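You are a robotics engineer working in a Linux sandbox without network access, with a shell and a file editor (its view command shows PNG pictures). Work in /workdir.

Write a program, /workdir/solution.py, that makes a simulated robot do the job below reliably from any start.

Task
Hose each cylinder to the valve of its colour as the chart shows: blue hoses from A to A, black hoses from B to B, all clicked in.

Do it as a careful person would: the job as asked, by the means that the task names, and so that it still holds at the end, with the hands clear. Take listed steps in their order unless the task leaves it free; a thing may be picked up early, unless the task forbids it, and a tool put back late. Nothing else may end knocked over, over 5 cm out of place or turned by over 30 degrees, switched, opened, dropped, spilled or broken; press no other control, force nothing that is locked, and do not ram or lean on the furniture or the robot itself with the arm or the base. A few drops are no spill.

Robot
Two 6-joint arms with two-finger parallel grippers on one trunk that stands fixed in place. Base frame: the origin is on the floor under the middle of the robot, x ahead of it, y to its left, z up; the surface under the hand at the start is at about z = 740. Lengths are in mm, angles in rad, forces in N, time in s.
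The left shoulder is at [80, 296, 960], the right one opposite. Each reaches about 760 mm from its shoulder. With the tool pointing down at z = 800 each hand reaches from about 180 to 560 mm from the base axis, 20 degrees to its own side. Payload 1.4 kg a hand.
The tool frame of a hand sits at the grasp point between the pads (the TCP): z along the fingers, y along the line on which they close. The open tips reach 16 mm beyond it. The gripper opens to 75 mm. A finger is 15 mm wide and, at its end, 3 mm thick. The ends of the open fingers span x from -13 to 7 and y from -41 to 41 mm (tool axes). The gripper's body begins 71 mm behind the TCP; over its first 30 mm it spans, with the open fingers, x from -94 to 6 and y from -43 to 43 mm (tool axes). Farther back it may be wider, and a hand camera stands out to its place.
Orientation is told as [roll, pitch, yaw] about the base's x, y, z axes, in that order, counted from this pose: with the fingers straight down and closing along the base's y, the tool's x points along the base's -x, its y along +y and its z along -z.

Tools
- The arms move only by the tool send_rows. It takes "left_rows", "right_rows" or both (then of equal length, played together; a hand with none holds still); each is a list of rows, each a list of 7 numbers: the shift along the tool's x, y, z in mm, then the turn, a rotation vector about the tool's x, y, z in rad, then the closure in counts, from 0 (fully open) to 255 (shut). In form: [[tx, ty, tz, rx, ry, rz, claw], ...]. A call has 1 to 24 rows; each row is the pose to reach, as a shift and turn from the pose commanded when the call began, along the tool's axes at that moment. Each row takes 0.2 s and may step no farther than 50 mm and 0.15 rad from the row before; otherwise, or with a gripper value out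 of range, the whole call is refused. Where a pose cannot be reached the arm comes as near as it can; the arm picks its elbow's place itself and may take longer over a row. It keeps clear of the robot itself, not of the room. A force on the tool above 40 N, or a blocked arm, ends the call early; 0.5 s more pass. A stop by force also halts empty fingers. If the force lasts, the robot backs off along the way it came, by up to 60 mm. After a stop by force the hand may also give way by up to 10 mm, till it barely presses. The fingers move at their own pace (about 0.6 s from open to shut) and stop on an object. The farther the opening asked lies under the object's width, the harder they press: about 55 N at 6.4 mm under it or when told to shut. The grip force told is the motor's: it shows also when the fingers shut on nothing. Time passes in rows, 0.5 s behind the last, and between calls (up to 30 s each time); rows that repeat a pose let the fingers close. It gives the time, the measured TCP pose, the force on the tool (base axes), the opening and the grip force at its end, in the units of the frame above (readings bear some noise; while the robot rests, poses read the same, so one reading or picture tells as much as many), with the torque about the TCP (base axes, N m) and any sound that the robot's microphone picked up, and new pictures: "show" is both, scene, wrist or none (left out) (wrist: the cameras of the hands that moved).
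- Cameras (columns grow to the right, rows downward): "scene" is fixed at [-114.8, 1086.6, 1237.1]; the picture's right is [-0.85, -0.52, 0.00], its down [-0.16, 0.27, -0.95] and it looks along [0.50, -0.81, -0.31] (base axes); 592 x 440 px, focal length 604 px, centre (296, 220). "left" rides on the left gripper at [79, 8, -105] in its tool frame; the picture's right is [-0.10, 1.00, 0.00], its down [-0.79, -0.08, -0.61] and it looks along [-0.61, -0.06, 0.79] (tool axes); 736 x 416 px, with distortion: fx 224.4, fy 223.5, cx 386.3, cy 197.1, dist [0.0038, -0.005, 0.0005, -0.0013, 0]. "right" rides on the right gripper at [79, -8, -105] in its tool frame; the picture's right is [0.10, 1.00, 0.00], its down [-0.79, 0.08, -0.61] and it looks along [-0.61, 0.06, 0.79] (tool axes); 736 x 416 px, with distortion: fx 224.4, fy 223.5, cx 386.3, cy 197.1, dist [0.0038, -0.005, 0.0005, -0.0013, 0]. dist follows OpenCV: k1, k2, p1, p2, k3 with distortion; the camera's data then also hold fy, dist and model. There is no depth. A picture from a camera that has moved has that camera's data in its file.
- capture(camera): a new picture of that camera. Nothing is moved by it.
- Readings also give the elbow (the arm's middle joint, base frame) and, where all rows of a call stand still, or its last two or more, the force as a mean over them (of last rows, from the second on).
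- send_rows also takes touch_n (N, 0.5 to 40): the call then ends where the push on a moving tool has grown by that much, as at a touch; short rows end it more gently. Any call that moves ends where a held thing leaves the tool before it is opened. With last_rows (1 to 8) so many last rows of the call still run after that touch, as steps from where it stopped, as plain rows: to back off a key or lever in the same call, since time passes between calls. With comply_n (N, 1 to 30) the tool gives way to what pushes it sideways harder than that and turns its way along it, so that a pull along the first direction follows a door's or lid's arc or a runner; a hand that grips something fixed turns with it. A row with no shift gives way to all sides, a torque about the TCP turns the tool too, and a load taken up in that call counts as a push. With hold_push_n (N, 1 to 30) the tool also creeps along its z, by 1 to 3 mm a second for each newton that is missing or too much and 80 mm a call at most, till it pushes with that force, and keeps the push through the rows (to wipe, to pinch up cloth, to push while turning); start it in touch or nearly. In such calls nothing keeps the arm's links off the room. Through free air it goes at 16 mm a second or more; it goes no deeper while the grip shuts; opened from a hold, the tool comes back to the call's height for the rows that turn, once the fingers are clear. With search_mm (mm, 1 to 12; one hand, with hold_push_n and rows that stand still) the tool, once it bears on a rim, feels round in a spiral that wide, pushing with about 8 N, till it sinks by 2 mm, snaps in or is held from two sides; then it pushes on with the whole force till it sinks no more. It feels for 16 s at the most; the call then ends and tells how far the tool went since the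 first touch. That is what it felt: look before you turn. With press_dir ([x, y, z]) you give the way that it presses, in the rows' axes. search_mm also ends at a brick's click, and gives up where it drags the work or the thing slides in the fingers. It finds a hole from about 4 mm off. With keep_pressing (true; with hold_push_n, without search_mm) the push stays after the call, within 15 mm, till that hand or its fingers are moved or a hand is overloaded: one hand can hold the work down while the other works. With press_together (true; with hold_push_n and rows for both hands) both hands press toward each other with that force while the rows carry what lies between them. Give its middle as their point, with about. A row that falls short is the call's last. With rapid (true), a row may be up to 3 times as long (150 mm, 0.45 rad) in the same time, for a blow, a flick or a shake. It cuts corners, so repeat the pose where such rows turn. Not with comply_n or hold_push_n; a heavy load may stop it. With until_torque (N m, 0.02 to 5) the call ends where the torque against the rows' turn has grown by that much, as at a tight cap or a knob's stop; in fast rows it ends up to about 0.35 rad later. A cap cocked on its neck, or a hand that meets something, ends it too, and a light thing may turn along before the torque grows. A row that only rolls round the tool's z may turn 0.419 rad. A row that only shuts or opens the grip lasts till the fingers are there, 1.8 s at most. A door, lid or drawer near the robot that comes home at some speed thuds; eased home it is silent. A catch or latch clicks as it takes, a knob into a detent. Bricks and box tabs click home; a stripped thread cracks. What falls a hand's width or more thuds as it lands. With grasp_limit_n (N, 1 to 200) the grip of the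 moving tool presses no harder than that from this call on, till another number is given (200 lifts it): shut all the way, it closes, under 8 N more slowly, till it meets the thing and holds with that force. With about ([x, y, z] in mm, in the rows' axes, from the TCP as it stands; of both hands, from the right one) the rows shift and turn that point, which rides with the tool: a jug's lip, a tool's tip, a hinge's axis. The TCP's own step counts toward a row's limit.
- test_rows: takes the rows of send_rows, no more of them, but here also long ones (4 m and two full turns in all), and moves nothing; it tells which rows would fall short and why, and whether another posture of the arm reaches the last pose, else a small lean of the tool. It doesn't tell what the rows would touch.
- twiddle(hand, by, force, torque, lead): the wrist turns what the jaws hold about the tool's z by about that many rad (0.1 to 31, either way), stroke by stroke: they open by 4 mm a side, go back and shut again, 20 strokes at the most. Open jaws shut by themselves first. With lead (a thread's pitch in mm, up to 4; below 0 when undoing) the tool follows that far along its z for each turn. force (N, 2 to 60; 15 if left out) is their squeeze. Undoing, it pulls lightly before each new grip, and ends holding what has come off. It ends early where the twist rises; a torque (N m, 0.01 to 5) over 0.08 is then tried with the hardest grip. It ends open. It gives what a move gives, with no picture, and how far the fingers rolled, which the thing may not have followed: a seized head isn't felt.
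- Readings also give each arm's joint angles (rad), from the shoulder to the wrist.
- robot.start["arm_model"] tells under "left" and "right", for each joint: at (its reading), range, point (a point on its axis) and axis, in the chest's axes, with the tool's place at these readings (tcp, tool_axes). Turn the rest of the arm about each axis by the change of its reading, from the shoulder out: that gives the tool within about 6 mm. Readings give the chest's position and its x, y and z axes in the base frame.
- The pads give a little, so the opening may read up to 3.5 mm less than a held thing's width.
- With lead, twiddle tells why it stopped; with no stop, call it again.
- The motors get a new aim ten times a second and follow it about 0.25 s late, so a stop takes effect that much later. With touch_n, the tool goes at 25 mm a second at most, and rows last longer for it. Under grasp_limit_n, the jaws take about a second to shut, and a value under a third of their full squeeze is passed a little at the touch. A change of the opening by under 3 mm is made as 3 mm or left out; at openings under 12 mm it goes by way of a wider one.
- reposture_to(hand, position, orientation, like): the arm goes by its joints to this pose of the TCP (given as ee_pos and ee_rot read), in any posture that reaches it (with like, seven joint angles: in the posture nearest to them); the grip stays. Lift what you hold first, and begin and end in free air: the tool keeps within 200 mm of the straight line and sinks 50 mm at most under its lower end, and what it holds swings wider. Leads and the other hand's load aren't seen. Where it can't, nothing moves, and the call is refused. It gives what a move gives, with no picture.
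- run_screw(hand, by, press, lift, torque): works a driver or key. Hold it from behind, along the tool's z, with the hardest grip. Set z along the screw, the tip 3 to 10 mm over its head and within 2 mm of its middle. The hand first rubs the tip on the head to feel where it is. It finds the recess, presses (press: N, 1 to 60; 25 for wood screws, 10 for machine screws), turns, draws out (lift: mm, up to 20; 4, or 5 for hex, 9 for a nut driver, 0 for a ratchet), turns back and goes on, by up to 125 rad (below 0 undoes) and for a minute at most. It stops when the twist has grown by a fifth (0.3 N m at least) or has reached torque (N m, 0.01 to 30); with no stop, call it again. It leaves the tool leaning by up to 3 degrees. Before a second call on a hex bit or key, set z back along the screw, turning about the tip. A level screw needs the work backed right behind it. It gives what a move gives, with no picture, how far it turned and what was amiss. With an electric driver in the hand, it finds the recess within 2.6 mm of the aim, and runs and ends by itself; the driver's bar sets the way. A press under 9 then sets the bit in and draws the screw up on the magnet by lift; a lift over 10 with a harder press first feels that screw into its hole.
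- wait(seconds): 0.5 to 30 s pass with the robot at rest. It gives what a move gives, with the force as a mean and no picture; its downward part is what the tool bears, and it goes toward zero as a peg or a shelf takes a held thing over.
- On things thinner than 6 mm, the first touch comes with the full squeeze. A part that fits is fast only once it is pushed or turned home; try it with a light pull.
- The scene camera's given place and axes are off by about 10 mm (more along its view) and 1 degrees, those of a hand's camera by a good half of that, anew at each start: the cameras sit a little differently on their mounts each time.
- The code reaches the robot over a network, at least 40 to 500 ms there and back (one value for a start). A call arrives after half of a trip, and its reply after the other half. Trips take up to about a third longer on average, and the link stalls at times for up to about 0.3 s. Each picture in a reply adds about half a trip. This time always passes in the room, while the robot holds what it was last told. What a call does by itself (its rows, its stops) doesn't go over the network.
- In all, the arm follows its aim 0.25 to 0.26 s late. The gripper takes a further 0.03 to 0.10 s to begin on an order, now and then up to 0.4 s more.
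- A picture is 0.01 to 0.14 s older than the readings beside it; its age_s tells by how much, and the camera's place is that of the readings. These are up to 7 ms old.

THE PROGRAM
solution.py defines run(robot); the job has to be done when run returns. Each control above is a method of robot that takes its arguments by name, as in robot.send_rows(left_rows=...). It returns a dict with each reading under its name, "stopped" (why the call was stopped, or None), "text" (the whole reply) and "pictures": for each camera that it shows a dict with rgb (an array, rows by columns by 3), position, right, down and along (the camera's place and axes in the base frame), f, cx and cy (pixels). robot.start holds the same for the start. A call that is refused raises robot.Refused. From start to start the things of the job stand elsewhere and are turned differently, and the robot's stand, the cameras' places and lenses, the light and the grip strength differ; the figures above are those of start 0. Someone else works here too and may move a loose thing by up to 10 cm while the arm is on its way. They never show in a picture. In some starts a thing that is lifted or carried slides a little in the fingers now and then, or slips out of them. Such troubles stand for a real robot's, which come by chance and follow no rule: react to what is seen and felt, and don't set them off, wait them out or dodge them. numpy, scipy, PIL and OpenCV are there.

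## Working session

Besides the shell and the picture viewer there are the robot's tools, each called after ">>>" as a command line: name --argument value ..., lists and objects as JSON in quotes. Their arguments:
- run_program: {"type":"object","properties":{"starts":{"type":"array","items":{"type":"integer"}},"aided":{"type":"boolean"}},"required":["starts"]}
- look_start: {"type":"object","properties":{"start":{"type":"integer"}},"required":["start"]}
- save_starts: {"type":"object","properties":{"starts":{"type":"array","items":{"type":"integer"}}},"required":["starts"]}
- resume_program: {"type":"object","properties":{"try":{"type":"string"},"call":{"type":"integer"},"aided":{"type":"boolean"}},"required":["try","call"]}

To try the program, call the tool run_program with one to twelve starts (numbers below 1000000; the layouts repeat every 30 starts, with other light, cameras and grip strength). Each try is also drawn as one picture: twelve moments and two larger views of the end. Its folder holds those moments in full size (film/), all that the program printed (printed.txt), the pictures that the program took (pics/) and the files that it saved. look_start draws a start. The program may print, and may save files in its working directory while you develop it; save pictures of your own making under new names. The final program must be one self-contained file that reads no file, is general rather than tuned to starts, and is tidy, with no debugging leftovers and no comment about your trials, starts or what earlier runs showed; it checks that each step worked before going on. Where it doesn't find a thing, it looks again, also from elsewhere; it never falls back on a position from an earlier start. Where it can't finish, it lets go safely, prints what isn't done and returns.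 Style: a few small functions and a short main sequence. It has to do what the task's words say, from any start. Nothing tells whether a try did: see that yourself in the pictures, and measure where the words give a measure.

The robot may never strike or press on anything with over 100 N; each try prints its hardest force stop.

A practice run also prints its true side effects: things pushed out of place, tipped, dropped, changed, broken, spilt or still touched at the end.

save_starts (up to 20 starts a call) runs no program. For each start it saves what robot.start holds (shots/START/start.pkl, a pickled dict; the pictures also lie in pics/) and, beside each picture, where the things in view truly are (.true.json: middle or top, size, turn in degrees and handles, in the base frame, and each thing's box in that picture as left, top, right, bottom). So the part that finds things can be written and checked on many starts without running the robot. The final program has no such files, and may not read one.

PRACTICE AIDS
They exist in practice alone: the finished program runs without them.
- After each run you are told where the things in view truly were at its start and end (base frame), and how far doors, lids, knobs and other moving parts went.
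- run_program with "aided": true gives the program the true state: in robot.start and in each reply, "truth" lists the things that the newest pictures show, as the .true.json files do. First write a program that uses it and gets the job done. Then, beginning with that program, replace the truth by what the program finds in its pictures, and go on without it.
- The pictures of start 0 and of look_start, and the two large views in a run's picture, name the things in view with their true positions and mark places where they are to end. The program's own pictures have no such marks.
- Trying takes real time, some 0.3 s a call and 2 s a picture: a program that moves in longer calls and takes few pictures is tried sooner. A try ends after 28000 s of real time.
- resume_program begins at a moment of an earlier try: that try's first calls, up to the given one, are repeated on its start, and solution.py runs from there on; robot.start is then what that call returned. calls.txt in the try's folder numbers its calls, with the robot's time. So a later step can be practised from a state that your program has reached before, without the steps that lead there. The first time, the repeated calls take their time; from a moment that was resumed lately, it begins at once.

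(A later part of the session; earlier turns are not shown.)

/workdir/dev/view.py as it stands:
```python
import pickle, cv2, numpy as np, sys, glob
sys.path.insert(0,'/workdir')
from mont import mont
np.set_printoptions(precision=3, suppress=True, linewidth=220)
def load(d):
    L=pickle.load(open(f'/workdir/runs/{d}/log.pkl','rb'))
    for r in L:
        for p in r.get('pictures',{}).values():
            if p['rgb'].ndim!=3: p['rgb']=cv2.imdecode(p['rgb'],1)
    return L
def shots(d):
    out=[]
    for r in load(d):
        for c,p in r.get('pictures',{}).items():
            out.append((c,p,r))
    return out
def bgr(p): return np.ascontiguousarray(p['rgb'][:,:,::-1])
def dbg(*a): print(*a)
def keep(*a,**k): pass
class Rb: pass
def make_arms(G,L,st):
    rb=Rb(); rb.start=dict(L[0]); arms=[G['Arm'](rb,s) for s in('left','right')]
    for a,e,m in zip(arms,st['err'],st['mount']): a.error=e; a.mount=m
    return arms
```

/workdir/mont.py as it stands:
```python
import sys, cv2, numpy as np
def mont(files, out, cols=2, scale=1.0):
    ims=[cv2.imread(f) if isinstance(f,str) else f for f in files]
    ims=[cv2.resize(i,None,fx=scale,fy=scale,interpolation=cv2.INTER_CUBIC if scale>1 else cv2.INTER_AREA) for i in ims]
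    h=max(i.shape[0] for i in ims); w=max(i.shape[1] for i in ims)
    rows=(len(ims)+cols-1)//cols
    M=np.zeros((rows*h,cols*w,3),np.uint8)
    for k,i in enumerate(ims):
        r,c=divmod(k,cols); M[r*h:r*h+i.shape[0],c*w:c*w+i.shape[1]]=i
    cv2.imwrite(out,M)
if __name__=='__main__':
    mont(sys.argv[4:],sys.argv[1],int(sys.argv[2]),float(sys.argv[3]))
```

>>> run_program --starts '[10]' --aided true

```text
start 10: the program ran to its end; ended at 133 s after 92 calls; force stops 0; side effects: none; picture: runs/008_start10/film.png
truly, at the start (base frame, mm): blue air hose middle [322.0, 320.0, 744.0]; blue hose plug middle [266.0, 234.0, 746.0], turned -15.0 degrees; blue hose plug middle [325.0, 217.0, 746.0], turned -15.0 degrees; blue air hose middle [419.0, 368.0, 744.0]; blue hose plug middle [365.0, 281.0, 746.0], turned -14.0 degrees; blue hose plug middle [425.0, 265.0, 746.0], turned -14.0 degrees; blue air hose middle [586.0, 302.0, 744.0]; blue hose plug middle [510.0, 232.0, 746.0], turned -30.0 degrees; blue hose plug middle [563.0, 201.0, 746.0], turned -30.0 degrees; black air hose middle [226.0, -376.0, 744.0]; black hose plug middle [247.0, -275.0, 746.0], turned -29.0 degrees; black hose plug middle [301.0, -306.0, 746.0], turned -29.0 degrees; black air hose middle [358.0, -360.0, 744.0]; black hose plug middle [377.0, -258.0, 746.0], turned -28.0 degrees; black hose plug middle [431.0, -287.0, 746.0], turned -28.0 degrees; black air hose middle [479.0, -379.0, 744.0]
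truly, at the end (base frame, mm): blue air hose middle [322.0, 320.0, 744.0]; blue hose plug middle [266.0, 234.0, 746.0], turned -15.0 degrees; blue hose plug middle [325.0, 217.0, 746.0], turned -15.0 degrees; blue air hose middle [440.0, 410.0, 763.0]; blue hose plug middle [398.0, 315.0, 750.0], turned 3.0 degrees; blue hose plug middle [486.0, 329.0, 752.0], turned -2.0 degrees; blue air hose middle [586.0, 302.0, 744.0]; blue hose plug middle [510.0, 232.0, 746.0], turned -30.0 degrees; blue hose plug middle [563.0, 201.0, 746.0], turned -30.0 degrees; black air hose middle [227.0, -372.0, 744.0]; black hose plug middle [247.0, -275.0, 746.0], turned -30.0 degrees; black hose plug middle [290.0, -290.0, 746.0], turned -21.0 degrees; black air hose middle [348.0, -392.0, 756.0]; black hose plug middle [315.0, -294.0, 750.0], turned -6.0 degrees; black hose plug middle [421.0, -308.0, 748.0], turned -20.0 degrees; black air hose middle [479.0, -379.0, 744.0]
```

```bash
cd /workdir/dev; tail -n +15 ../runs/008_start10/notes.txt | cut -c1-230 | grep -v "^.*air hose" | head -60; python3 - <<'E'
from view import *
S=shots('008_start10')[-24:]
print([c for c,p,r in S])
mont([bgr(S[k][1]) for k in (4,6,7,8,9,10,16,18,19,20,21,22)] if 0 else [bgr(S[k][1]) for k in (6,7,8,9,10,11,18,19,20,21,22,23)],'../v/a.png',3,0.85)
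E
```

```text
[38 60s]   >> stopped in row 2 (left hand): the force on the tool changed by as much as was asked; the commanded pose now lies on the row's line, as far along as the tool got
[38 60s] touch [433.99  430.287 754.907] [ 0.8 -0.3 -1.6]
[40 62s] width 4.4 [434.295 430.387 755.304]
[44 69s]    T blue hose plug [239.0, 38.0, 781.0] -1.0 12 None None
[44 69s]    T blue hose plug [320.0, 62.0, 789.0] 2.0 9 None None
[45 69s]    T blue hose plug [237.0, 61.0, 778.0] -1.0 4 None None
[45 69s]    T blue hose plug [316.0, 82.0, 789.0] 1.0 8 None None
[46 69s]    T blue hose plug [234.0, 103.0, 781.0] 0.0 13 None None
[46 69s]    T blue hose plug [305.0, 92.0, 788.0] 0.0 9 None None
[49 72s]    T blue hose plug [235.0, 94.0, 779.0] 0.0 9 None None
[49 72s]    T blue hose plug [310.0, 92.0, 789.0] 0.0 10 None None
[51 74s]    T blue hose plug [236.0, 66.0, 778.0] -1.0 1 None None
[51 74s]    T blue hose plug [312.0, 65.0, 788.0] 1.0 5 None None
[53 76s]    T blue hose plug [235.0, 86.0, 778.0] 0.0 7 None None
[53 76s]    T blue hose plug [310.0, 85.0, 788.0] 0.0 8 None None
[70 102s]   >> stopped in row 1 (right hand): the force on the tool changed by as much as was asked; the commanded pose now lies on the row's line, as far along as the tool got
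[70 102s] touch [ 328.925 -414.146  755.029] [-0.2 -1.   1.1]
[72 104s] width 4.4 [ 328.323 -414.744  755.233]
[76 110s]    T black hose plug [237.0, -64.0, 784.0] 0.0 1 None None
[76 110s]    T black hose plug [324.0, -67.0, 799.0] -1.0 8 None None
[77 110s]    T black hose plug [237.0, -65.0, 784.0] 0.0 1 None None
[77 110s]    T black hose plug [324.0, -67.0, 799.0] 0.0 8 None None
[78 110s]    T black hose plug [237.0, -73.0, 784.0] 0.0 2 None None
[78 110s]    T black hose plug [322.0, -73.0, 799.0] 0.0 7 None None
[81 114s]    T black hose plug [237.0, -67.0, 784.0] 0.0 1 None None
[81 114s]    T black hose plug [323.0, -68.0, 799.0] 0.0 7 None None
[83 116s]    T black hose plug [237.0, -67.0, 784.0] 0.0 1 None None
[83 116s]    T black hose plug [323.0, -68.0, 799.0] 0.0 7 None None
[85 118s]    T black hose plug [237.0, -76.0, 784.0] 0.0 3 None None
[85 118s]    T black hose plug [323.0, -76.0, 799.0] 0.0 8 None None
cpu 5
['right', 'right', 'left', 'left', 'left', 'left', 'left', 'left', 'scene', 'right', 'right', 'right', 'scene', 'right', 'right', 'right', 'right', 'right', 'right', 'scene', 'left', 'left', 'left', 'scene']
```

View /workdir/v/a.png

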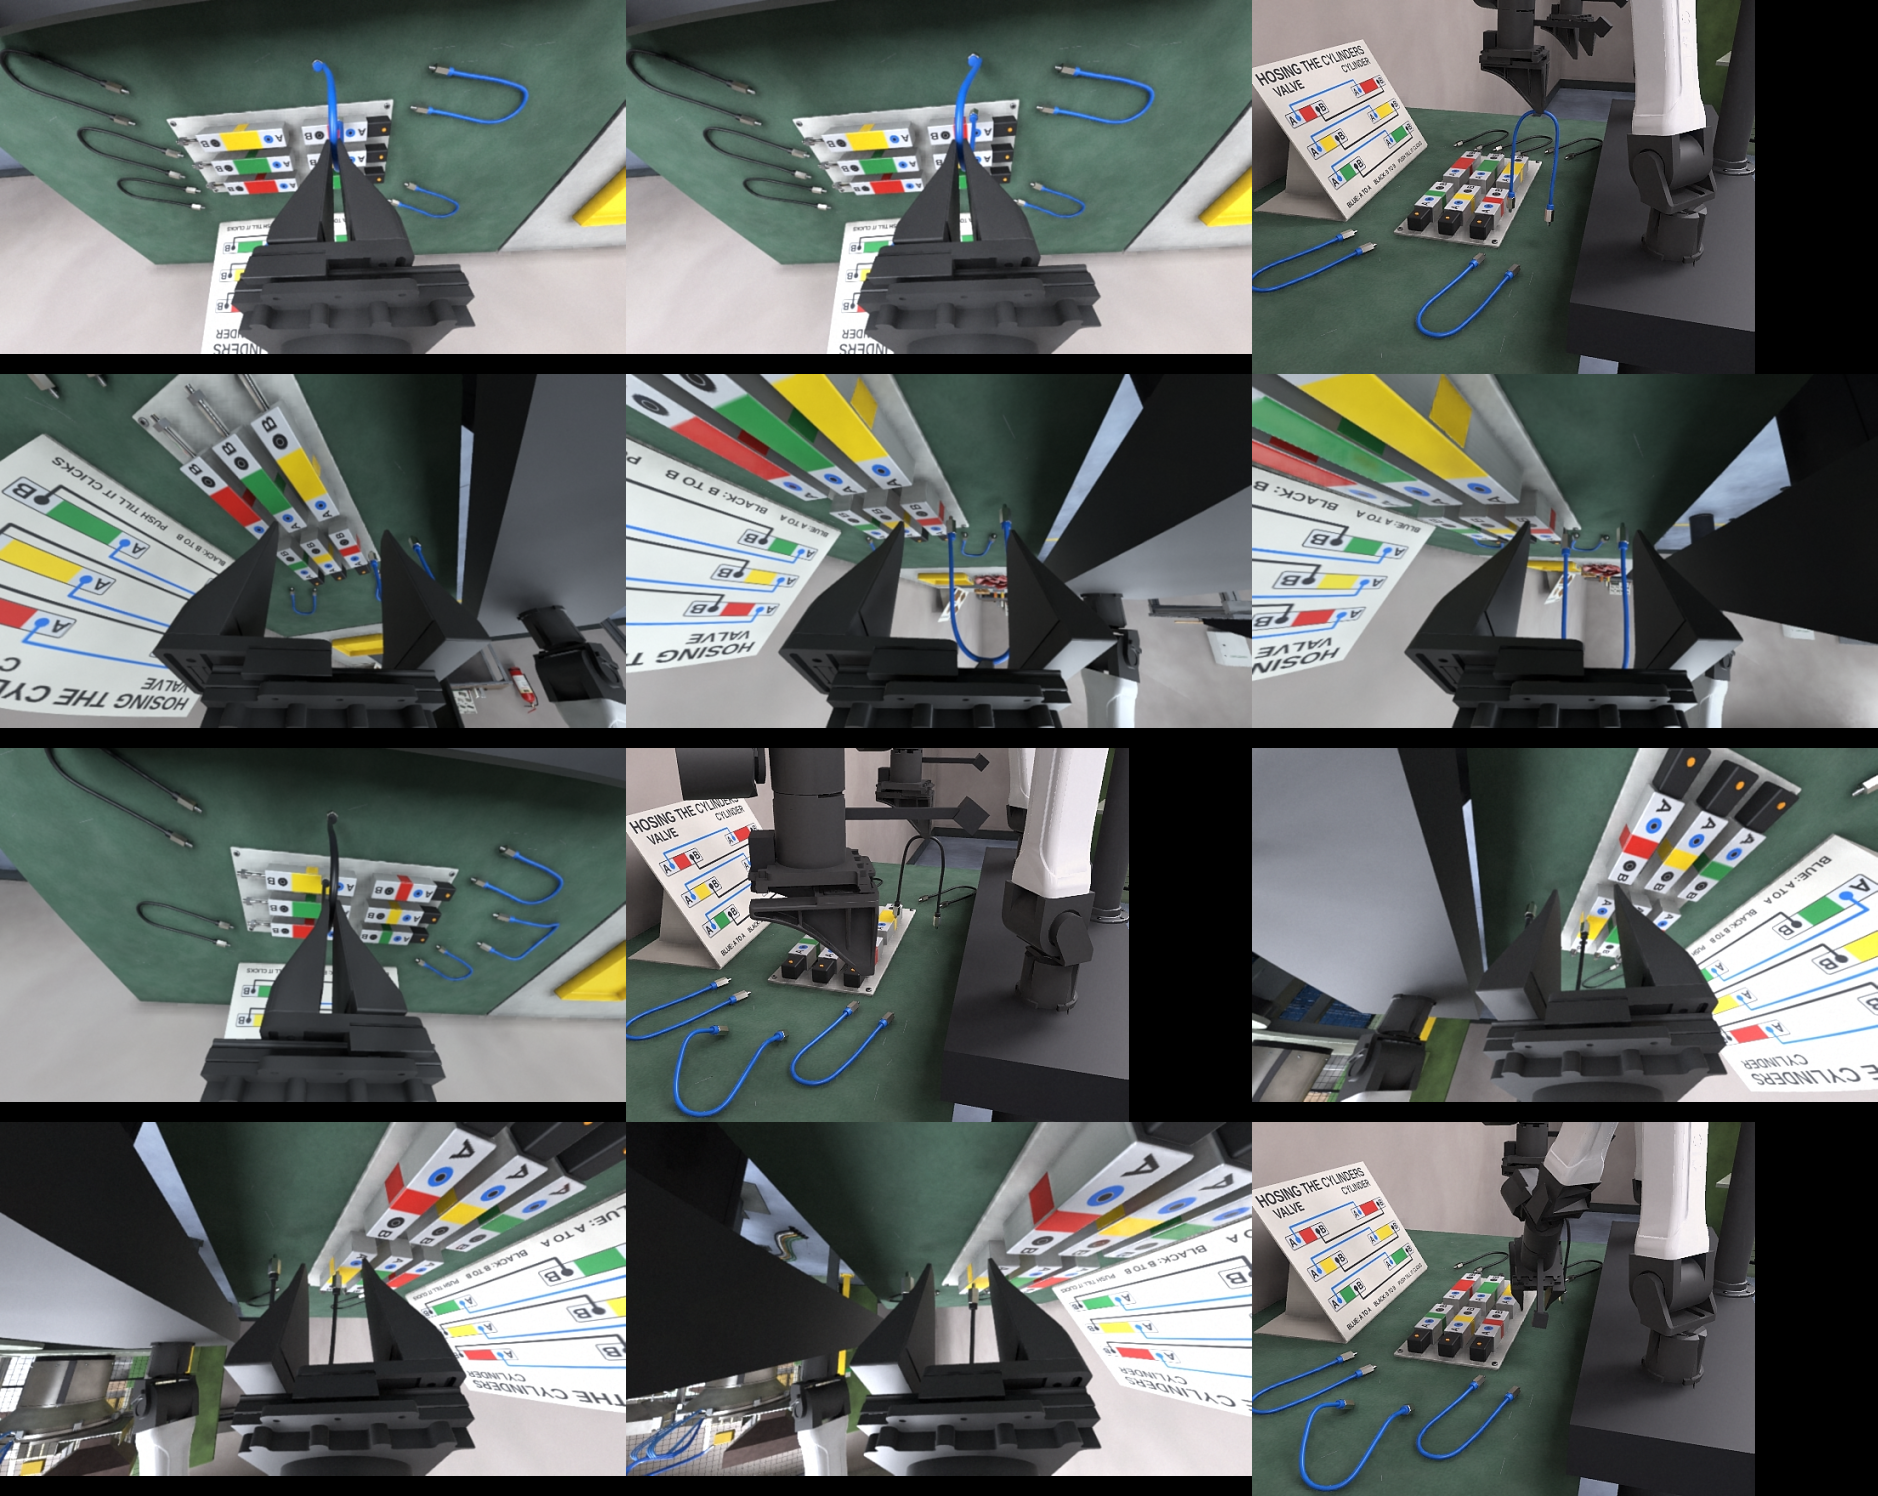

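```bash
cd /workdir; ls; ls dev runs v | head -120; cat dev/build.sh; cat dev/a_geom.py dev/b_kin.py
```

```text
__pycache__
dev
mont.py
pics
runs
shots
solution.py
start0
v
dev:
a_geom.py
b_kin.py
base.py
build.sh
c_arm.py
cam.py
d_plate.py
e1.py
e2.py
e3.py
e4.py
e5.py
e6.py
model.py
obs.pkl
ring0.py
t1.py
t2.py
t3.py
t4.py
t5.py
t6.py
t7.py
view.py
z_dev.py

runs:
003_start13
004_start2
005_start13
005_start17
006_start2
007_start10
008_start10

v:
a.png
b.png
c.png
#!/bin/sh
cd /workdir/dev; cat "$@" model.py z_dev.py > ../solution.py; python3 -m py_compile ../solution.py; date
import cv2
import numpy as np
from scipy.spatial.transform import Rotation

UP = np.array([0.0, 0.0, 1.0])
DOWN = np.diag([-1.0, 1.0, -1.0, 1.0])


# ---------------------------------------------------------------- geometry

def unit(v):
    v = np.asarray(v, float)
    return v / np.maximum(np.linalg.norm(v, axis=-1, keepdims=True), 1e-9)


def norm(v):
    return np.linalg.norm(v, axis=-1)


def wrap(angle):
    return (angle + np.pi) % (2 * np.pi) - np.pi


def pose(R=np.eye(3), p=(0, 0, 0)):
    """Homogeneous transform(s) from rotation matrices and positions."""
    R, p = np.asarray(R, float), np.asarray(p, float)
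    T = np.zeros(np.broadcast_shapes(R.shape[:-2], p.shape[:-1]) + (4, 4))
    T[..., :3, :3], T[..., :3, 3], T[..., 3, 3] = R, p, 1
    return T


def shift(*p):
    return pose(p=p if len(p) == 3 else p[0])


def turn(axis, angle):
    """Rotation(s) about the x, y or z axis (0, 1, 2)."""
    angle = np.asarray(angle, float)
    T = pose(p=np.zeros(angle.shape + (3,)))
    i, j = (axis + 1) % 3, (axis + 2) % 3
    T[..., i, i] = T[..., j, j] = np.cos(angle)
    T[..., j, i], T[..., i, j] = np.sin(angle), -np.sin(angle)
    return T


def twist(v):
    """Transform from a shift v[:3] and a rotation vector v[3:]."""
    return pose(cv2.Rodrigues(np.array(v[3:6], float))[0], v[:3])


def untwist(T):
    return np.r_[T[:3, 3], Rotation.from_matrix(T[:3, :3]).as_rotvec()]


def inv(T):
    return np.linalg.inv(T)


def apply(T, points):
    return np.asarray(points, float) @ np.swapaxes(T[..., :3, :3], -1, -2) + (
        T[..., None, :3, 3] if T.ndim > 2 else T[:3, 3])


def aim(p, yaw=0.0, lean=0.0):
    """Tool at p, its camera behind it as seen along yaw, the fingers leaning forward by lean."""
    return shift(p) @ turn(2, yaw) @ turn(1, -np.asarray(lean)) @ DOWN


def between(A, B, step=40.0, angle=0.12):
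    """Poses on the straight way from A (left out) to B."""
    d = untwist(inv(A) @ B)
    n = int(max(norm(d[:3]) / step, norm(d[3:]) / angle)) + 1
    return [A @ twist(d * k / n) for k in range(1, n + 1)]


def fit(residual, x, rounds=6, soft=2.0, eps=1e-4):
    """Robust Gauss-Newton; the residuals are in standard deviations."""
    x = np.array(x, float)
    for _ in range(rounds):
        r = residual(x)
        J = np.stack([(residual(x + eps * e) - r) / eps for e in np.eye(len(x))], 1)
        w = np.ones(len(r))
        for _ in range(4):
            d = np.linalg.lstsq(J * w[:, None], -r * w, rcond=None)[0]
            w = (1 + ((r + J @ d) / soft) ** 2) ** -0.5
        x += d
        if np.abs(J @ d).max() < 0.02:
            break
    return x


class View:
    """A picture and the pose T of its camera."""

    def __init__(self, picture, T):
        self.rgb, self.T = picture["rgb"].astype(np.float32), T
        self.K = np.array([[picture["f"], 0, picture["cx"] - 0.5],
                           [0, picture.get("fy", picture["f"]), picture["cy"] - 0.5], [0, 0, 1]])
        self.dist = np.array(picture.get("dist", np.zeros(5)), float)
        self.size = np.array(self.rgb.shape[1::-1])

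    def pixel(self, c):
        """Pixels of points given in the camera's axes."""
        x, y = np.moveaxis(c[..., :2] / np.maximum(c[..., 2:], 1e-3), -1, 0)
        r2 = np.minimum(x * x + y * y, 5.0)
        k1, k2, p1, p2, k3 = self.dist
        g = 1 + r2 * (k1 + r2 * (k2 + r2 * k3))
        u = x * g + 2 * p1 * x * y + p2 * (r2 + 2 * x * x)
        v = y * g + 2 * p2 * x * y + p1 * (r2 + 2 * y * y)
        return np.stack([u, v], -1) * np.diag(self.K)[:2] + self.K[:2, 2]

    def project(self, points, T=None):
        return self.pixel(apply(inv(self.T if T is None else T), points))

    def inside(self, px, rim=0):
        return ((px >= rim) & (px <= self.size - 1 - rim)).all(-1)

    def rays(self, px):
        n = cv2.undistortPoints(np.array(px, float).reshape(-1, 1, 2), self.K, self.dist)[:, 0]
        return unit(np.c_[n, np.ones(len(n))] @ self.T[:3, :3].T)

    def hit(self, px, z):
        d = self.rays(px)
        return self.T[:3, 3] + d * (z - self.T[2, 3]) / d[:, 2:]

    def sample(self, points, image=None):
        return sample(self.rgb if image is None else image, self.project(points))


def sample(image, px):
    """Bilinear values of an image at an array of pixels; zero outside it."""
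    flat = np.clip(px, -9, 9999).reshape(-1, 2).astype(np.float32)
    grid = np.resize(flat, (-(-len(flat) // 1024), 1024, 2))
    out = cv2.remap(image, grid, None, cv2.INTER_LINEAR).reshape((-1,) + image.shape[2:])
    return out[:len(flat)].reshape(px.shape[:-1] + image.shape[2:])


# ---------------------------------------------------------------- kinematics

SHOULDER_OUT, UPPER_ARM, FOREARM, WRIST = 20.0, 264.0, 252.24, 74.0
FLANGE = shift(-44.0, 0, -166.3) @ DOWN
LIMITS = np.array([[-2.5, 2.5], [-1.53, 2.05], [-1.5, 1.24], [-2.86, 0.2], [-1.53, 1.53], [-2.05, 2.05]])


def frames(base, q):
    """Frames at the shoulder, the elbow, the two wrist joints and the tool."""
    q = np.moveaxis(np.asarray(q, float), -1, 0)
    shoulder = shift(base) @ turn(2, q[0]) @ shift(SHOULDER_OUT, 0, 0) @ turn(1, q[1])
    elbow = shoulder @ shift(0, 0, UPPER_ARM) @ turn(1, q[2])
    wrist = elbow @ shift(FOREARM, 0, 0) @ turn(1, q[3])
    hand = wrist @ shift(0, 0, -WRIST) @ turn(0, q[4]) @ turn(2, q[5])
    return shoulder, elbow, wrist, hand, hand @ FLANGE


def joints(base, T):
    """Joint angles for tool pose(s); out of reach, the elbow comes out straight."""
    hand = shift(-base) @ T @ inv(FLANGE)
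    heading = np.arctan2(hand[..., 1, 3], hand[..., 0, 3])
    M = turn(2, -heading) @ hand
    pitch = np.arctan2(M[..., 0, 2], M[..., 2, 2])
    r = M[..., 0, 3] - SHOULDER_OUT + WRIST * np.sin(pitch)
    z = M[..., 2, 3] + WRIST * np.cos(pitch)
    bend = np.arccos(np.clip((r * r + z * z - UPPER_ARM ** 2 - FOREARM ** 2) / (2 * UPPER_ARM * FOREARM), -1, 1))
    lift = np.arctan2(r, z) - np.arctan2(FOREARM * np.sin(bend), UPPER_ARM + FOREARM * np.cos(bend))
    elbow = bend - np.pi / 2
    return np.stack([heading, lift, elbow, pitch - lift - elbow, -np.arcsin(np.clip(M[..., 1, 2], -1, 1)),
                     np.arctan2(M[..., 1, 0], M[..., 1, 1])], -1)


def slack(q):
    """How far the joint nearest to a limit is from it."""
    return np.minimum(q - LIMITS[:, 0], LIMITS[:, 1] - q).min(-1)
```

```bash
cd /workdir/dev; cat c_arm.py d_plate.py z_dev.py view.py e6.py; cat ../mont.py
```

```text
class Arm:
    """One arm; poses are true ones, as far as the calibration knows them."""

    def __init__(self, robot, side):
        self.robot, self.side = robot, side
        self.sign = 1 if side == "left" else -1
        self.base = np.array(robot.start["arm_model"][side]["point"][0]) * [1, 1, 0] + robot.start["chest position"]
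        self.error = np.zeros(12)  # six joint offsets, then the camera's shift and turn on its mount
        self.claw = 0
        self.note(robot.start)
        self.command = self.read
        picture = robot.start["pictures"][side]
        axes = Rotation.from_matrix(np.transpose([picture[k] for k in ("right", "down", "along")]))
        self.mount = inv(self.read) @ pose(axes.as_matrix(), picture["position"])

    def note(self, reply):
        self.reply = reply
        axes = Rotation.from_euler("xyz", reply[self.side + "_ee_rot"]).as_matrix()
        self.read = pose(axes, reply[self.side + "_ee_pos"]) @ DOWN
        self.q = joints(self.base, self.read)
        self.width = reply[self.side + "_grip_width"]
        self.force = np.array(reply[self.side + "_wrist_force"])

    def tool_at(self, q, error=None):
        error = self.error if error is None else error
        return frames(self.base, q + error[:6])[-1]

    def eye(self, error=None):
        """The camera's pose in the tool frame."""
        return twist((self.error if error is None else error)[6:]) @ self.mount

    @property
    def tool(self):
        return self.tool_at(self.q)

    def joints_for(self, T):
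        return joints(self.base, T) - self.error[:6]

    def as_read(self, T):
        return frames(self.base, self.joints_for(T))[-1]

    def view(self, reply=None):
        reply = reply or self.robot.capture(camera=self.side)
        view = View(reply["pictures"][self.side], self.tool @ self.eye())
        view.arm, view.q, view.width = self, self.q, self.width
        return view

    def play(self, poses, **options):
        """Sends poses (as the readings count them); tells whether the call was stopped."""
        for k in range(0, len(poses), 24):
            part = poses[k:k + 24]
            rows = [[*map(float, untwist(inv(self.command) @ T)), self.claw] for T in part]
            self.note(self.robot.send_rows(**{self.side + "_rows": rows}, **options))
            off = untwist(inv(part[-1]) @ self.read)
            lost = self.reply["stopped"] or norm(off[:3]) > 15 or norm(off[3:]) > 0.06
            self.command = self.read if lost else part[-1]
            if self.reply["stopped"]:
                return True
        return False

    def move(self, *goals, step=40.0, angle=0.12, **options):
        """Straight moves through the goals."""
        poses = [self.command]
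        for T in goals:
            poses += between(poses[-1], self.as_read(T), step, angle)
        return self.play(poses[1:] + poses[-1:], **options)

    def swing(self, goal, **options):
        """A move along which all joints turn evenly."""
        a, b = joints(self.base, self.command), self.joints_for(goal)
        fine = frames(self.base, np.linspace(a, b, 400))[-1]
        poses = [fine[0]]
        for T in fine:
            d = untwist(inv(poses[-1]) @ T)
            if norm(d[:3]) > 35 or norm(d[3:]) > 0.12:
                poses.append(T)
        return self.play(poses[1:] + [fine[-1]] * 2, **options)

    def settle(self, goal, within=0.7, tries=4):
        """Takes out what the soft joints leave between the goal and the tool."""
        for _ in range(tries):
            miss = untwist(inv(self.tool) @ goal)
            if norm(miss[:3]) < within and norm(miss[3:]) < 0.02:
                break
            target = self.command @ twist(miss)
            self.play(between(self.command, target) + [target])

    def open(self, width):
        self.claw = int(np.clip(round(255 * (1 - width / 75)), 0, 255))
        self.play([self.command] * 2)


# ---------------------------------------------------------------- the plate and the calibration

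# Ports in the plate's frame (x away from the robot, y to its left, z = 0 on the white tops):
# for each of three rows valve A, valve B, cylinder A, cylinder B.
PORTS = np.array([[x, y, 0.0] for x in (-56, 0, 56) for y in (119, 67, -21, -116)])
PORT_IS_A = np.arange(12) % 2 == 0
TABLE_Z, PORT_HEIGHT = 740.0, 38.0


def plane(half, step):
    g = np.arange(-int(half / step), int(half / step) + 1) * step
    return np.stack([*np.meshgrid(g, g, indexing="ij"), np.zeros((len(g), len(g)))], -1)


def ring_response(red, step):
    """Correlation of a top view with a port's ring on its white ground."""
    r = norm(plane(11.5, step))
    mask = (r <= 11.5).astype(np.float32)
    ring = np.clip((r - 8.5) / max(step, 1.0) + 0.5, 0, 1)
    ring = (ring - ring[r <= 11.5].mean()) * mask

    def smear(image, kernel):
        return cv2.filter2D(image, -1, kernel.astype(np.float32), borderType=cv2.BORDER_REPLICATE)
    spread = smear(red * red, mask) - smear(red, mask) ** 2 / mask.sum()
    return smear(red, ring / np.linalg.norm(ring)) / np.sqrt(np.maximum(spread, 0) + 144 * mask.sum())


def spot_ports(view):
    """Pairs ports with rings of the picture, knowing only that the plate lies crosswise on the table."""
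    grid = plane(330, 1.0) + [450, 30, TABLE_Z + PORT_HEIGHT]
    top = view.sample(grid)
    score = ring_response(top[..., 0], 1.0)
    peaks = (score == cv2.dilate(score, np.ones((15, 15)))) & (score > 0.6)
    colour = cv2.blur(top, (11, 11))[peaks]
    found, model = grid[peaks] @ [1, 1j, 0], PORTS @ [1, 1j, 0]
    unlike = PORT_IS_A[:, None] != (colour[:, 2] > 1.5 * colour[:, 0] + 10)
    pairs = np.argwhere(~unlike)
    best, best_gaps = 0, np.full((12, 1), 99)
    for a, i in pairs:
        for b, j in pairs[pairs[:, 0] > a]:
            k = (found[j] - found[i]) / (model[b] - model[a])
            if 0.8 < abs(k) < 1.25 and abs(np.angle(k)) < 0.7:
                gaps = abs((found[i] + k * (model - model[a]))[:, None] - found) + 99 * unlike
                votes = np.maximum(0, 1 - (gaps.min(1) / 10) ** 2).sum()
                if votes > best:
                    best, best_gaps = votes, gaps
    ports = np.flatnonzero(best_gaps.min(1) < 10)
    return ports, view.project(grid[peaks][best_gaps.argmin(1)[ports]]) if len(ports) else None


def trace_ports(view, T, reach=4.0, step=0.4):
    """Exact pixels of the free ports, sought near where a camera at T (plate frame) would see them."""
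    patch, k = plane(11.5 + reach, step), int(reach / step)
    ports, pixels = [], []
    for i, port in enumerate(PORTS):
        px = view.project(patch + port, T)
        if unit(T[:3, 3] - port)[2] < 0.2 or not view.inside(px).all():
            continue
        red = sample(view.rgb[..., 0], px)
        white, n = np.percentile(red, 75), len(patch) // 2
        s = ring_response(np.clip(red, 0.45 * white, white), step)[n - k:n + k + 1, n - k:n + k + 1]
        a, b = np.unravel_index(s.argmax(), s.shape)
        if s[a, b] > 0.8 and 0 < min(a, b) and max(a, b) < 2 * k:
            off = [peak_offset(*s[a - 1:a + 2, b]) + a - k, peak_offset(*s[a, b - 1:b + 2]) + b - k, 0]
            ports.append(i)
            pixels.append(view.project(port + step * np.array(off), T))
    return np.array(ports, int), np.array(pixels).reshape(-1, 2)


def peak_offset(a, b, c):
    return (c - a) / (2 * (2 * b - a - c) + 1e-9)


def camera_from_ports(view, T, ports, pixels, mm=20.0, rad=0.1):
    """The camera's pose (plate frame) that fits the pixels, within about mm and rad of T."""
    def residual(x):
        return np.r_[(view.project(PORTS[ports], T @ twist(x)) - pixels).ravel() / 0.12, x[:3] / mm, x[3:] / rad]
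    return T @ twist(fit(residual, np.zeros(6)))


class Plate:
    def __init__(self, arms):
        self.arms, self.sightings = arms, []
        self.place = np.array([450.0, 30.0, TABLE_Z + PORT_HEIGHT, 0.0])

    @property
    def T(self):
        return shift(self.place[:3]) @ turn(2, self.place[3])

    def sight(self, view):
        """Finds the whole plate in a picture and keeps the camera's pose for the calibration."""
        ports, pixels = spot_ports(view)
        if len(ports) < 7 or len(set(ports // 4)) < 3:
            return False
        T = inv(self.T) @ view.T
        for _ in range(3):
            T = camera_from_ports(view, T, ports, pixels, 200, 0.5)
            ports, pixels = trace_ports(view, T)
            if len(ports) < 7:
                return False
        self.sightings.append((view.arm, view.q, T))
        return True

    def calibrate(self):
        """Fits the plate's place, the joints' offsets and the cameras' mounts to all sightings."""
        spread = np.r_[0.02, 0.015, 0.02, 0.04, 0.03, 0.05, 4, 4, 4, 0.01, 0.01, 0.01]

        def residual(x):
            out = [[(x[2] - TABLE_Z - PORT_HEIGHT) / 0.5]]
            for arm, error in zip(self.arms, x[4:].reshape(2, 12)):
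                out.append(error / spread)
                mine = [s for s in self.sightings if s[0] is arm]
                if mine:
                    seen = shift(x[:3]) @ turn(2, x[3]) @ np.array([s[2] for s in mine])
                    D = inv(seen) @ arm.tool_at(np.array([s[1] for s in mine]), error) @ arm.eye(error)
                    out += [D[:, :3, 3].ravel() / 0.8, D[:, [2, 0, 1], [1, 2, 0]].ravel() / 0.0035]
            return np.concatenate(out)
        x = fit(residual, np.r_[self.place, self.arms[0].error, self.arms[1].error])
        self.place, self.arms[0].error, self.arms[1].error = x[:4], x[4:16], x[16:]
        dbg('calib',len(self.sightings),x[:4],np.sqrt(np.mean(residual(x)**2)),*[np.r_[np.degrees(a.error[:6]),a.error[6:9],np.degrees(a.error[9:])].round(1) for a in self.arms])


def park(arm):
    arm.swing(aim([240, arm.sign * 440, 970], arm.sign * 0.4))


def learn_plate(arms):
    plate = Plate(arms)
    for arm in arms:
        park(arm)
    for arm in arms:
        s = arm.sign
        for p, yaw, lean in (([370, s * 100, 960], 0, 0), ([400, s * 150, 950], -s * 0.5, 0.1), ([350, s * 40, 940], 0, 0.2)):
            arm.swing(aim(p, yaw, lean))
            if plate.sight(arm.view()):
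                plate.calibrate()
                break
        for yaw, lean, back in ((-1.5, 0.3, 40), (-0.6, 0.45, 60), (0.2, 0.3, 30), (0.9, 0.1, 20), (-0.9, -0.3, 40), (0, -0.2, 50)):
            T = over_plate(arm, plate, s * yaw, lean, back)
            if T is not None:
                arm.swing(T)
                dbg(arm.side,T[:3,3],plate.sight(arm.view()))
        plate.calibrate()
        park(arm)
    return plate


def over_plate(arm, plate, yaw, lean, back):
    """A reachable pose of this yaw and lean whose camera has the ports in the open part of its picture."""
    spots = np.stack(np.meshgrid(np.arange(-220, 40, 15), np.arange(-240, 241, 15), [110, 140, 170, 200]), -1)
    T = aim(apply(plate.T, spots.reshape(-1, 3)), yaw, lean)
    c = apply(inv(T @ arm.eye()) @ plate.T, PORTS)
    seen = in_the_open(c).sum(1)
    body = apply(inv(plate.T) @ T, [[-94, 0, -71], [-44, 0, -240], [79, 0, -105]])
    ok = (slack(arm.joints_for(T)) > 0.1) & (body[..., 0].max(1) < 110) & (body[..., 2].min(1) > 100)
    score = np.where(ok, seen - norm(c).mean(1) / 100, -99)
    return T[score.argmax()] if ok.any() and seen[score.argmax()] >= 9 else None


def in_the_open(c):
    """Whether points (camera axes) show in the part of a hand's picture that the gripper leaves free."""
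    x, y = c[..., 0] / np.maximum(c[..., 2], 1), c[..., 1] / np.maximum(c[..., 2], 1)
    return (c[..., 2] > 40) & (abs(x) < 1.35) & (y > -0.75) & (y < np.maximum(-0.2, (abs(x) - 0.65) * 0.9))


import pickle, time, traceback
np.set_printoptions(precision=3, suppress=True, linewidth=220)
LOG=[]; NOTES=[]; REC=[None]
def dbg(*a):
    r=REC[0]
    NOTES.append(('[%d %.0fs] '%(r.n,r.t) if r else '')+' '.join(str(round(x,2)) if isinstance(x,float) else str(x) for x in a))
def keep(tag,**k): LOG.append(dict(tag=tag,n=REC[0].n if REC[0] else 0,**k))
class Rec:
    def __init__(s,robot):
        s.r=robot; s.n=0; s.t=0; s.start=dict(robot.start); s.Refused=robot.Refused; s.truth=s.start.get('truth')
        s.start.setdefault('arm_model',MODEL)
        LOG.append(s.slim(s.start,'start',{}))
    def slim(s,r,name,kw):
        d={k:v for k,v in r.items()}; d['call']=name; d['n']=s.n; d['kw']=kw
        if 'pictures' in d: d['pictures']={c:{**p,'rgb':cv2.imencode('.png',p['rgb'])[1]} for c,p in d['pictures'].items()}
        return d
    def __getattr__(s,name):
        def f(**kw):
            r=getattr(s.r,name)(**kw); s.n+=1; s.t=r.get('t',s.t)
            if r.get('truth'): s.truth=r['truth']
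            LOG.append(s.slim(r,name,kw))
            extra=[l for l in r['text'].split('\n') if not l.startswith(('left','right','chest','t:'))]
            if extra and name!='capture': dbg('  >>',' | '.join(extra)[:300])
            return r
        return f
_run=run
def run(robot):
    REC[0]=Rec(robot); t0=time.process_time()
    try: _run(REC[0])
    except Exception: NOTES.append(traceback.format_exc()); print(traceback.format_exc()[-300:])
    finally:
        NOTES.append('cpu %.0f'%(time.process_time()-t0))
        pickle.dump(LOG,open('log.pkl','wb')); open('notes.txt','w').write('\n'.join(NOTES)+'\n')
import pickle, cv2, numpy as np, sys, glob
sys.path.insert(0,'/workdir')
from mont import mont
np.set_printoptions(precision=3, suppress=True, linewidth=220)
def load(d):
    L=pickle.load(open(f'/workdir/runs/{d}/log.pkl','rb'))
    for r in L:
        for p in r.get('pictures',{}).values():
            if p['rgb'].ndim!=3: p['rgb']=cv2.imdecode(p['rgb'],1)
    return L
def shots(d):
    out=[]
    for r in load(d):
        for c,p in r.get('pictures',{}).items():
            out.append((c,p,r))
    return out
def bgr(p): return np.ascontiguousarray(p['rgb'][:,:,::-1])
def dbg(*a): print(*a)
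def keep(*a,**k): pass
class Rb: pass
def make_arms(G,L,st):
    rb=Rb(); rb.start=dict(L[0]); arms=[G['Arm'](rb,s) for s in('left','right')]
    for a,e,m in zip(arms,st['err'],st['mount']): a.error=e; a.mount=m
    return arms
def state(plate):
    return dict(place=plate.place.copy(),err=[a.error.copy() for a in plate.arms],mount=[a.mount for a in plate.arms],q=[a.q for a in plate.arms],w=[a.width for a in plate.arms])
def things(robot,name): return [t for t in robot.truth if t['name']==name]
def tell(robot,col):
    for t in robot.truth:
        if t['name'].startswith(col) and t['centre'][2]>755: dbg('   T',t['name'],t['centre'],t.get('yaw'),t.get('tilt'),t.get('corners'),t.get('top_z'))
def run(robot):
    L,R=arms=[Arm(robot,s) for s in('left','right')]
    plate=learn_plate(arms)
    keep('cal',st=state(plate))
    for P,Q,col in((L,R,'blue'),(R,L,'black')):
        s=P.sign
        P.open(30); P.view()
        h=sorted(things(robot,col+' air hose'),key=lambda t:t['centre'][0])[1]
        C=np.array(h['corners']); C=C[np.argsort(-s*C[:,1])]; a=C[:2].mean(0); d=unit((C[2:].mean(0)-a)*[1,1,0]); a=a-d*1
        yaw=np.arctan2(d[1],d[0])+s*np.pi/2; a[2]=740+16
        P.swing(aim(a+[0,0,80],yaw)); P.move(aim(a+[0,0,15],yaw)); P.settle(aim(a+[0,0,15],yaw)); P.view()
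        P.move(aim(a-[0,0,15],yaw),touch_n=5); dbg('touch',P.tool[:3,3],P.force)
        P.move(shift(0,0,1)@P.tool); P.open(0); dbg('width',P.width,P.tool[:3,3]); P.view()
        P.move(aim(a+[0,0,230],yaw),step=25)
        c=np.array([plate.place[0]-135,0,0])
        P.move(aim(c+[0,s*70,970],0),step=25)
        for k in range(3):
            P.view(); tell(robot,col)
        robot.capture(camera='scene')
        for p,yaw,lean in (([0,-60,900],1.2,0.2),([0,-50,860],1.2,0.6),([0,-40,820],1.3,0.7)):
            Q.swing(aim(c+np.array(p)*[1,s,1],s*yaw,lean)); P.note(Q.reply); keep('look',st=state(plate)); Q.view(); tell(robot,col)
        robot.capture(camera='scene')
        park(Q)
        P.move(aim(a+[0,0,230],yaw*0),step=25); P.move(aim(a+[0,-s*40,120],0),aim(a+[0,s*40,10],0),step=25); P.open(40); P.move(aim(a+[0,s*40,150],0)); park(P)
import sys, cv2, numpy as np
def mont(files, out, cols=2, scale=1.0):
    ims=[cv2.imread(f) if isinstance(f,str) else f for f in files]
    ims=[cv2.resize(i,None,fx=scale,fy=scale,interpolation=cv2.INTER_CUBIC if scale>1 else cv2.INTER_AREA) for i in ims]
    h=max(i.shape[0] for i in ims); w=max(i.shape[1] for i in ims)
    rows=(len(ims)+cols-1)//cols
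    M=np.zeros((rows*h,cols*w,3),np.uint8)
    for k,i in enumerate(ims):
        r,c=divmod(k,cols); M[r*h:r*h+i.shape[0],c*w:c*w+i.shape[1]]=i
    cv2.imwrite(out,M)
if __name__=='__main__':
    mont(sys.argv[4:],sys.argv[1],int(sys.argv[2]),float(sys.argv[3]))
```

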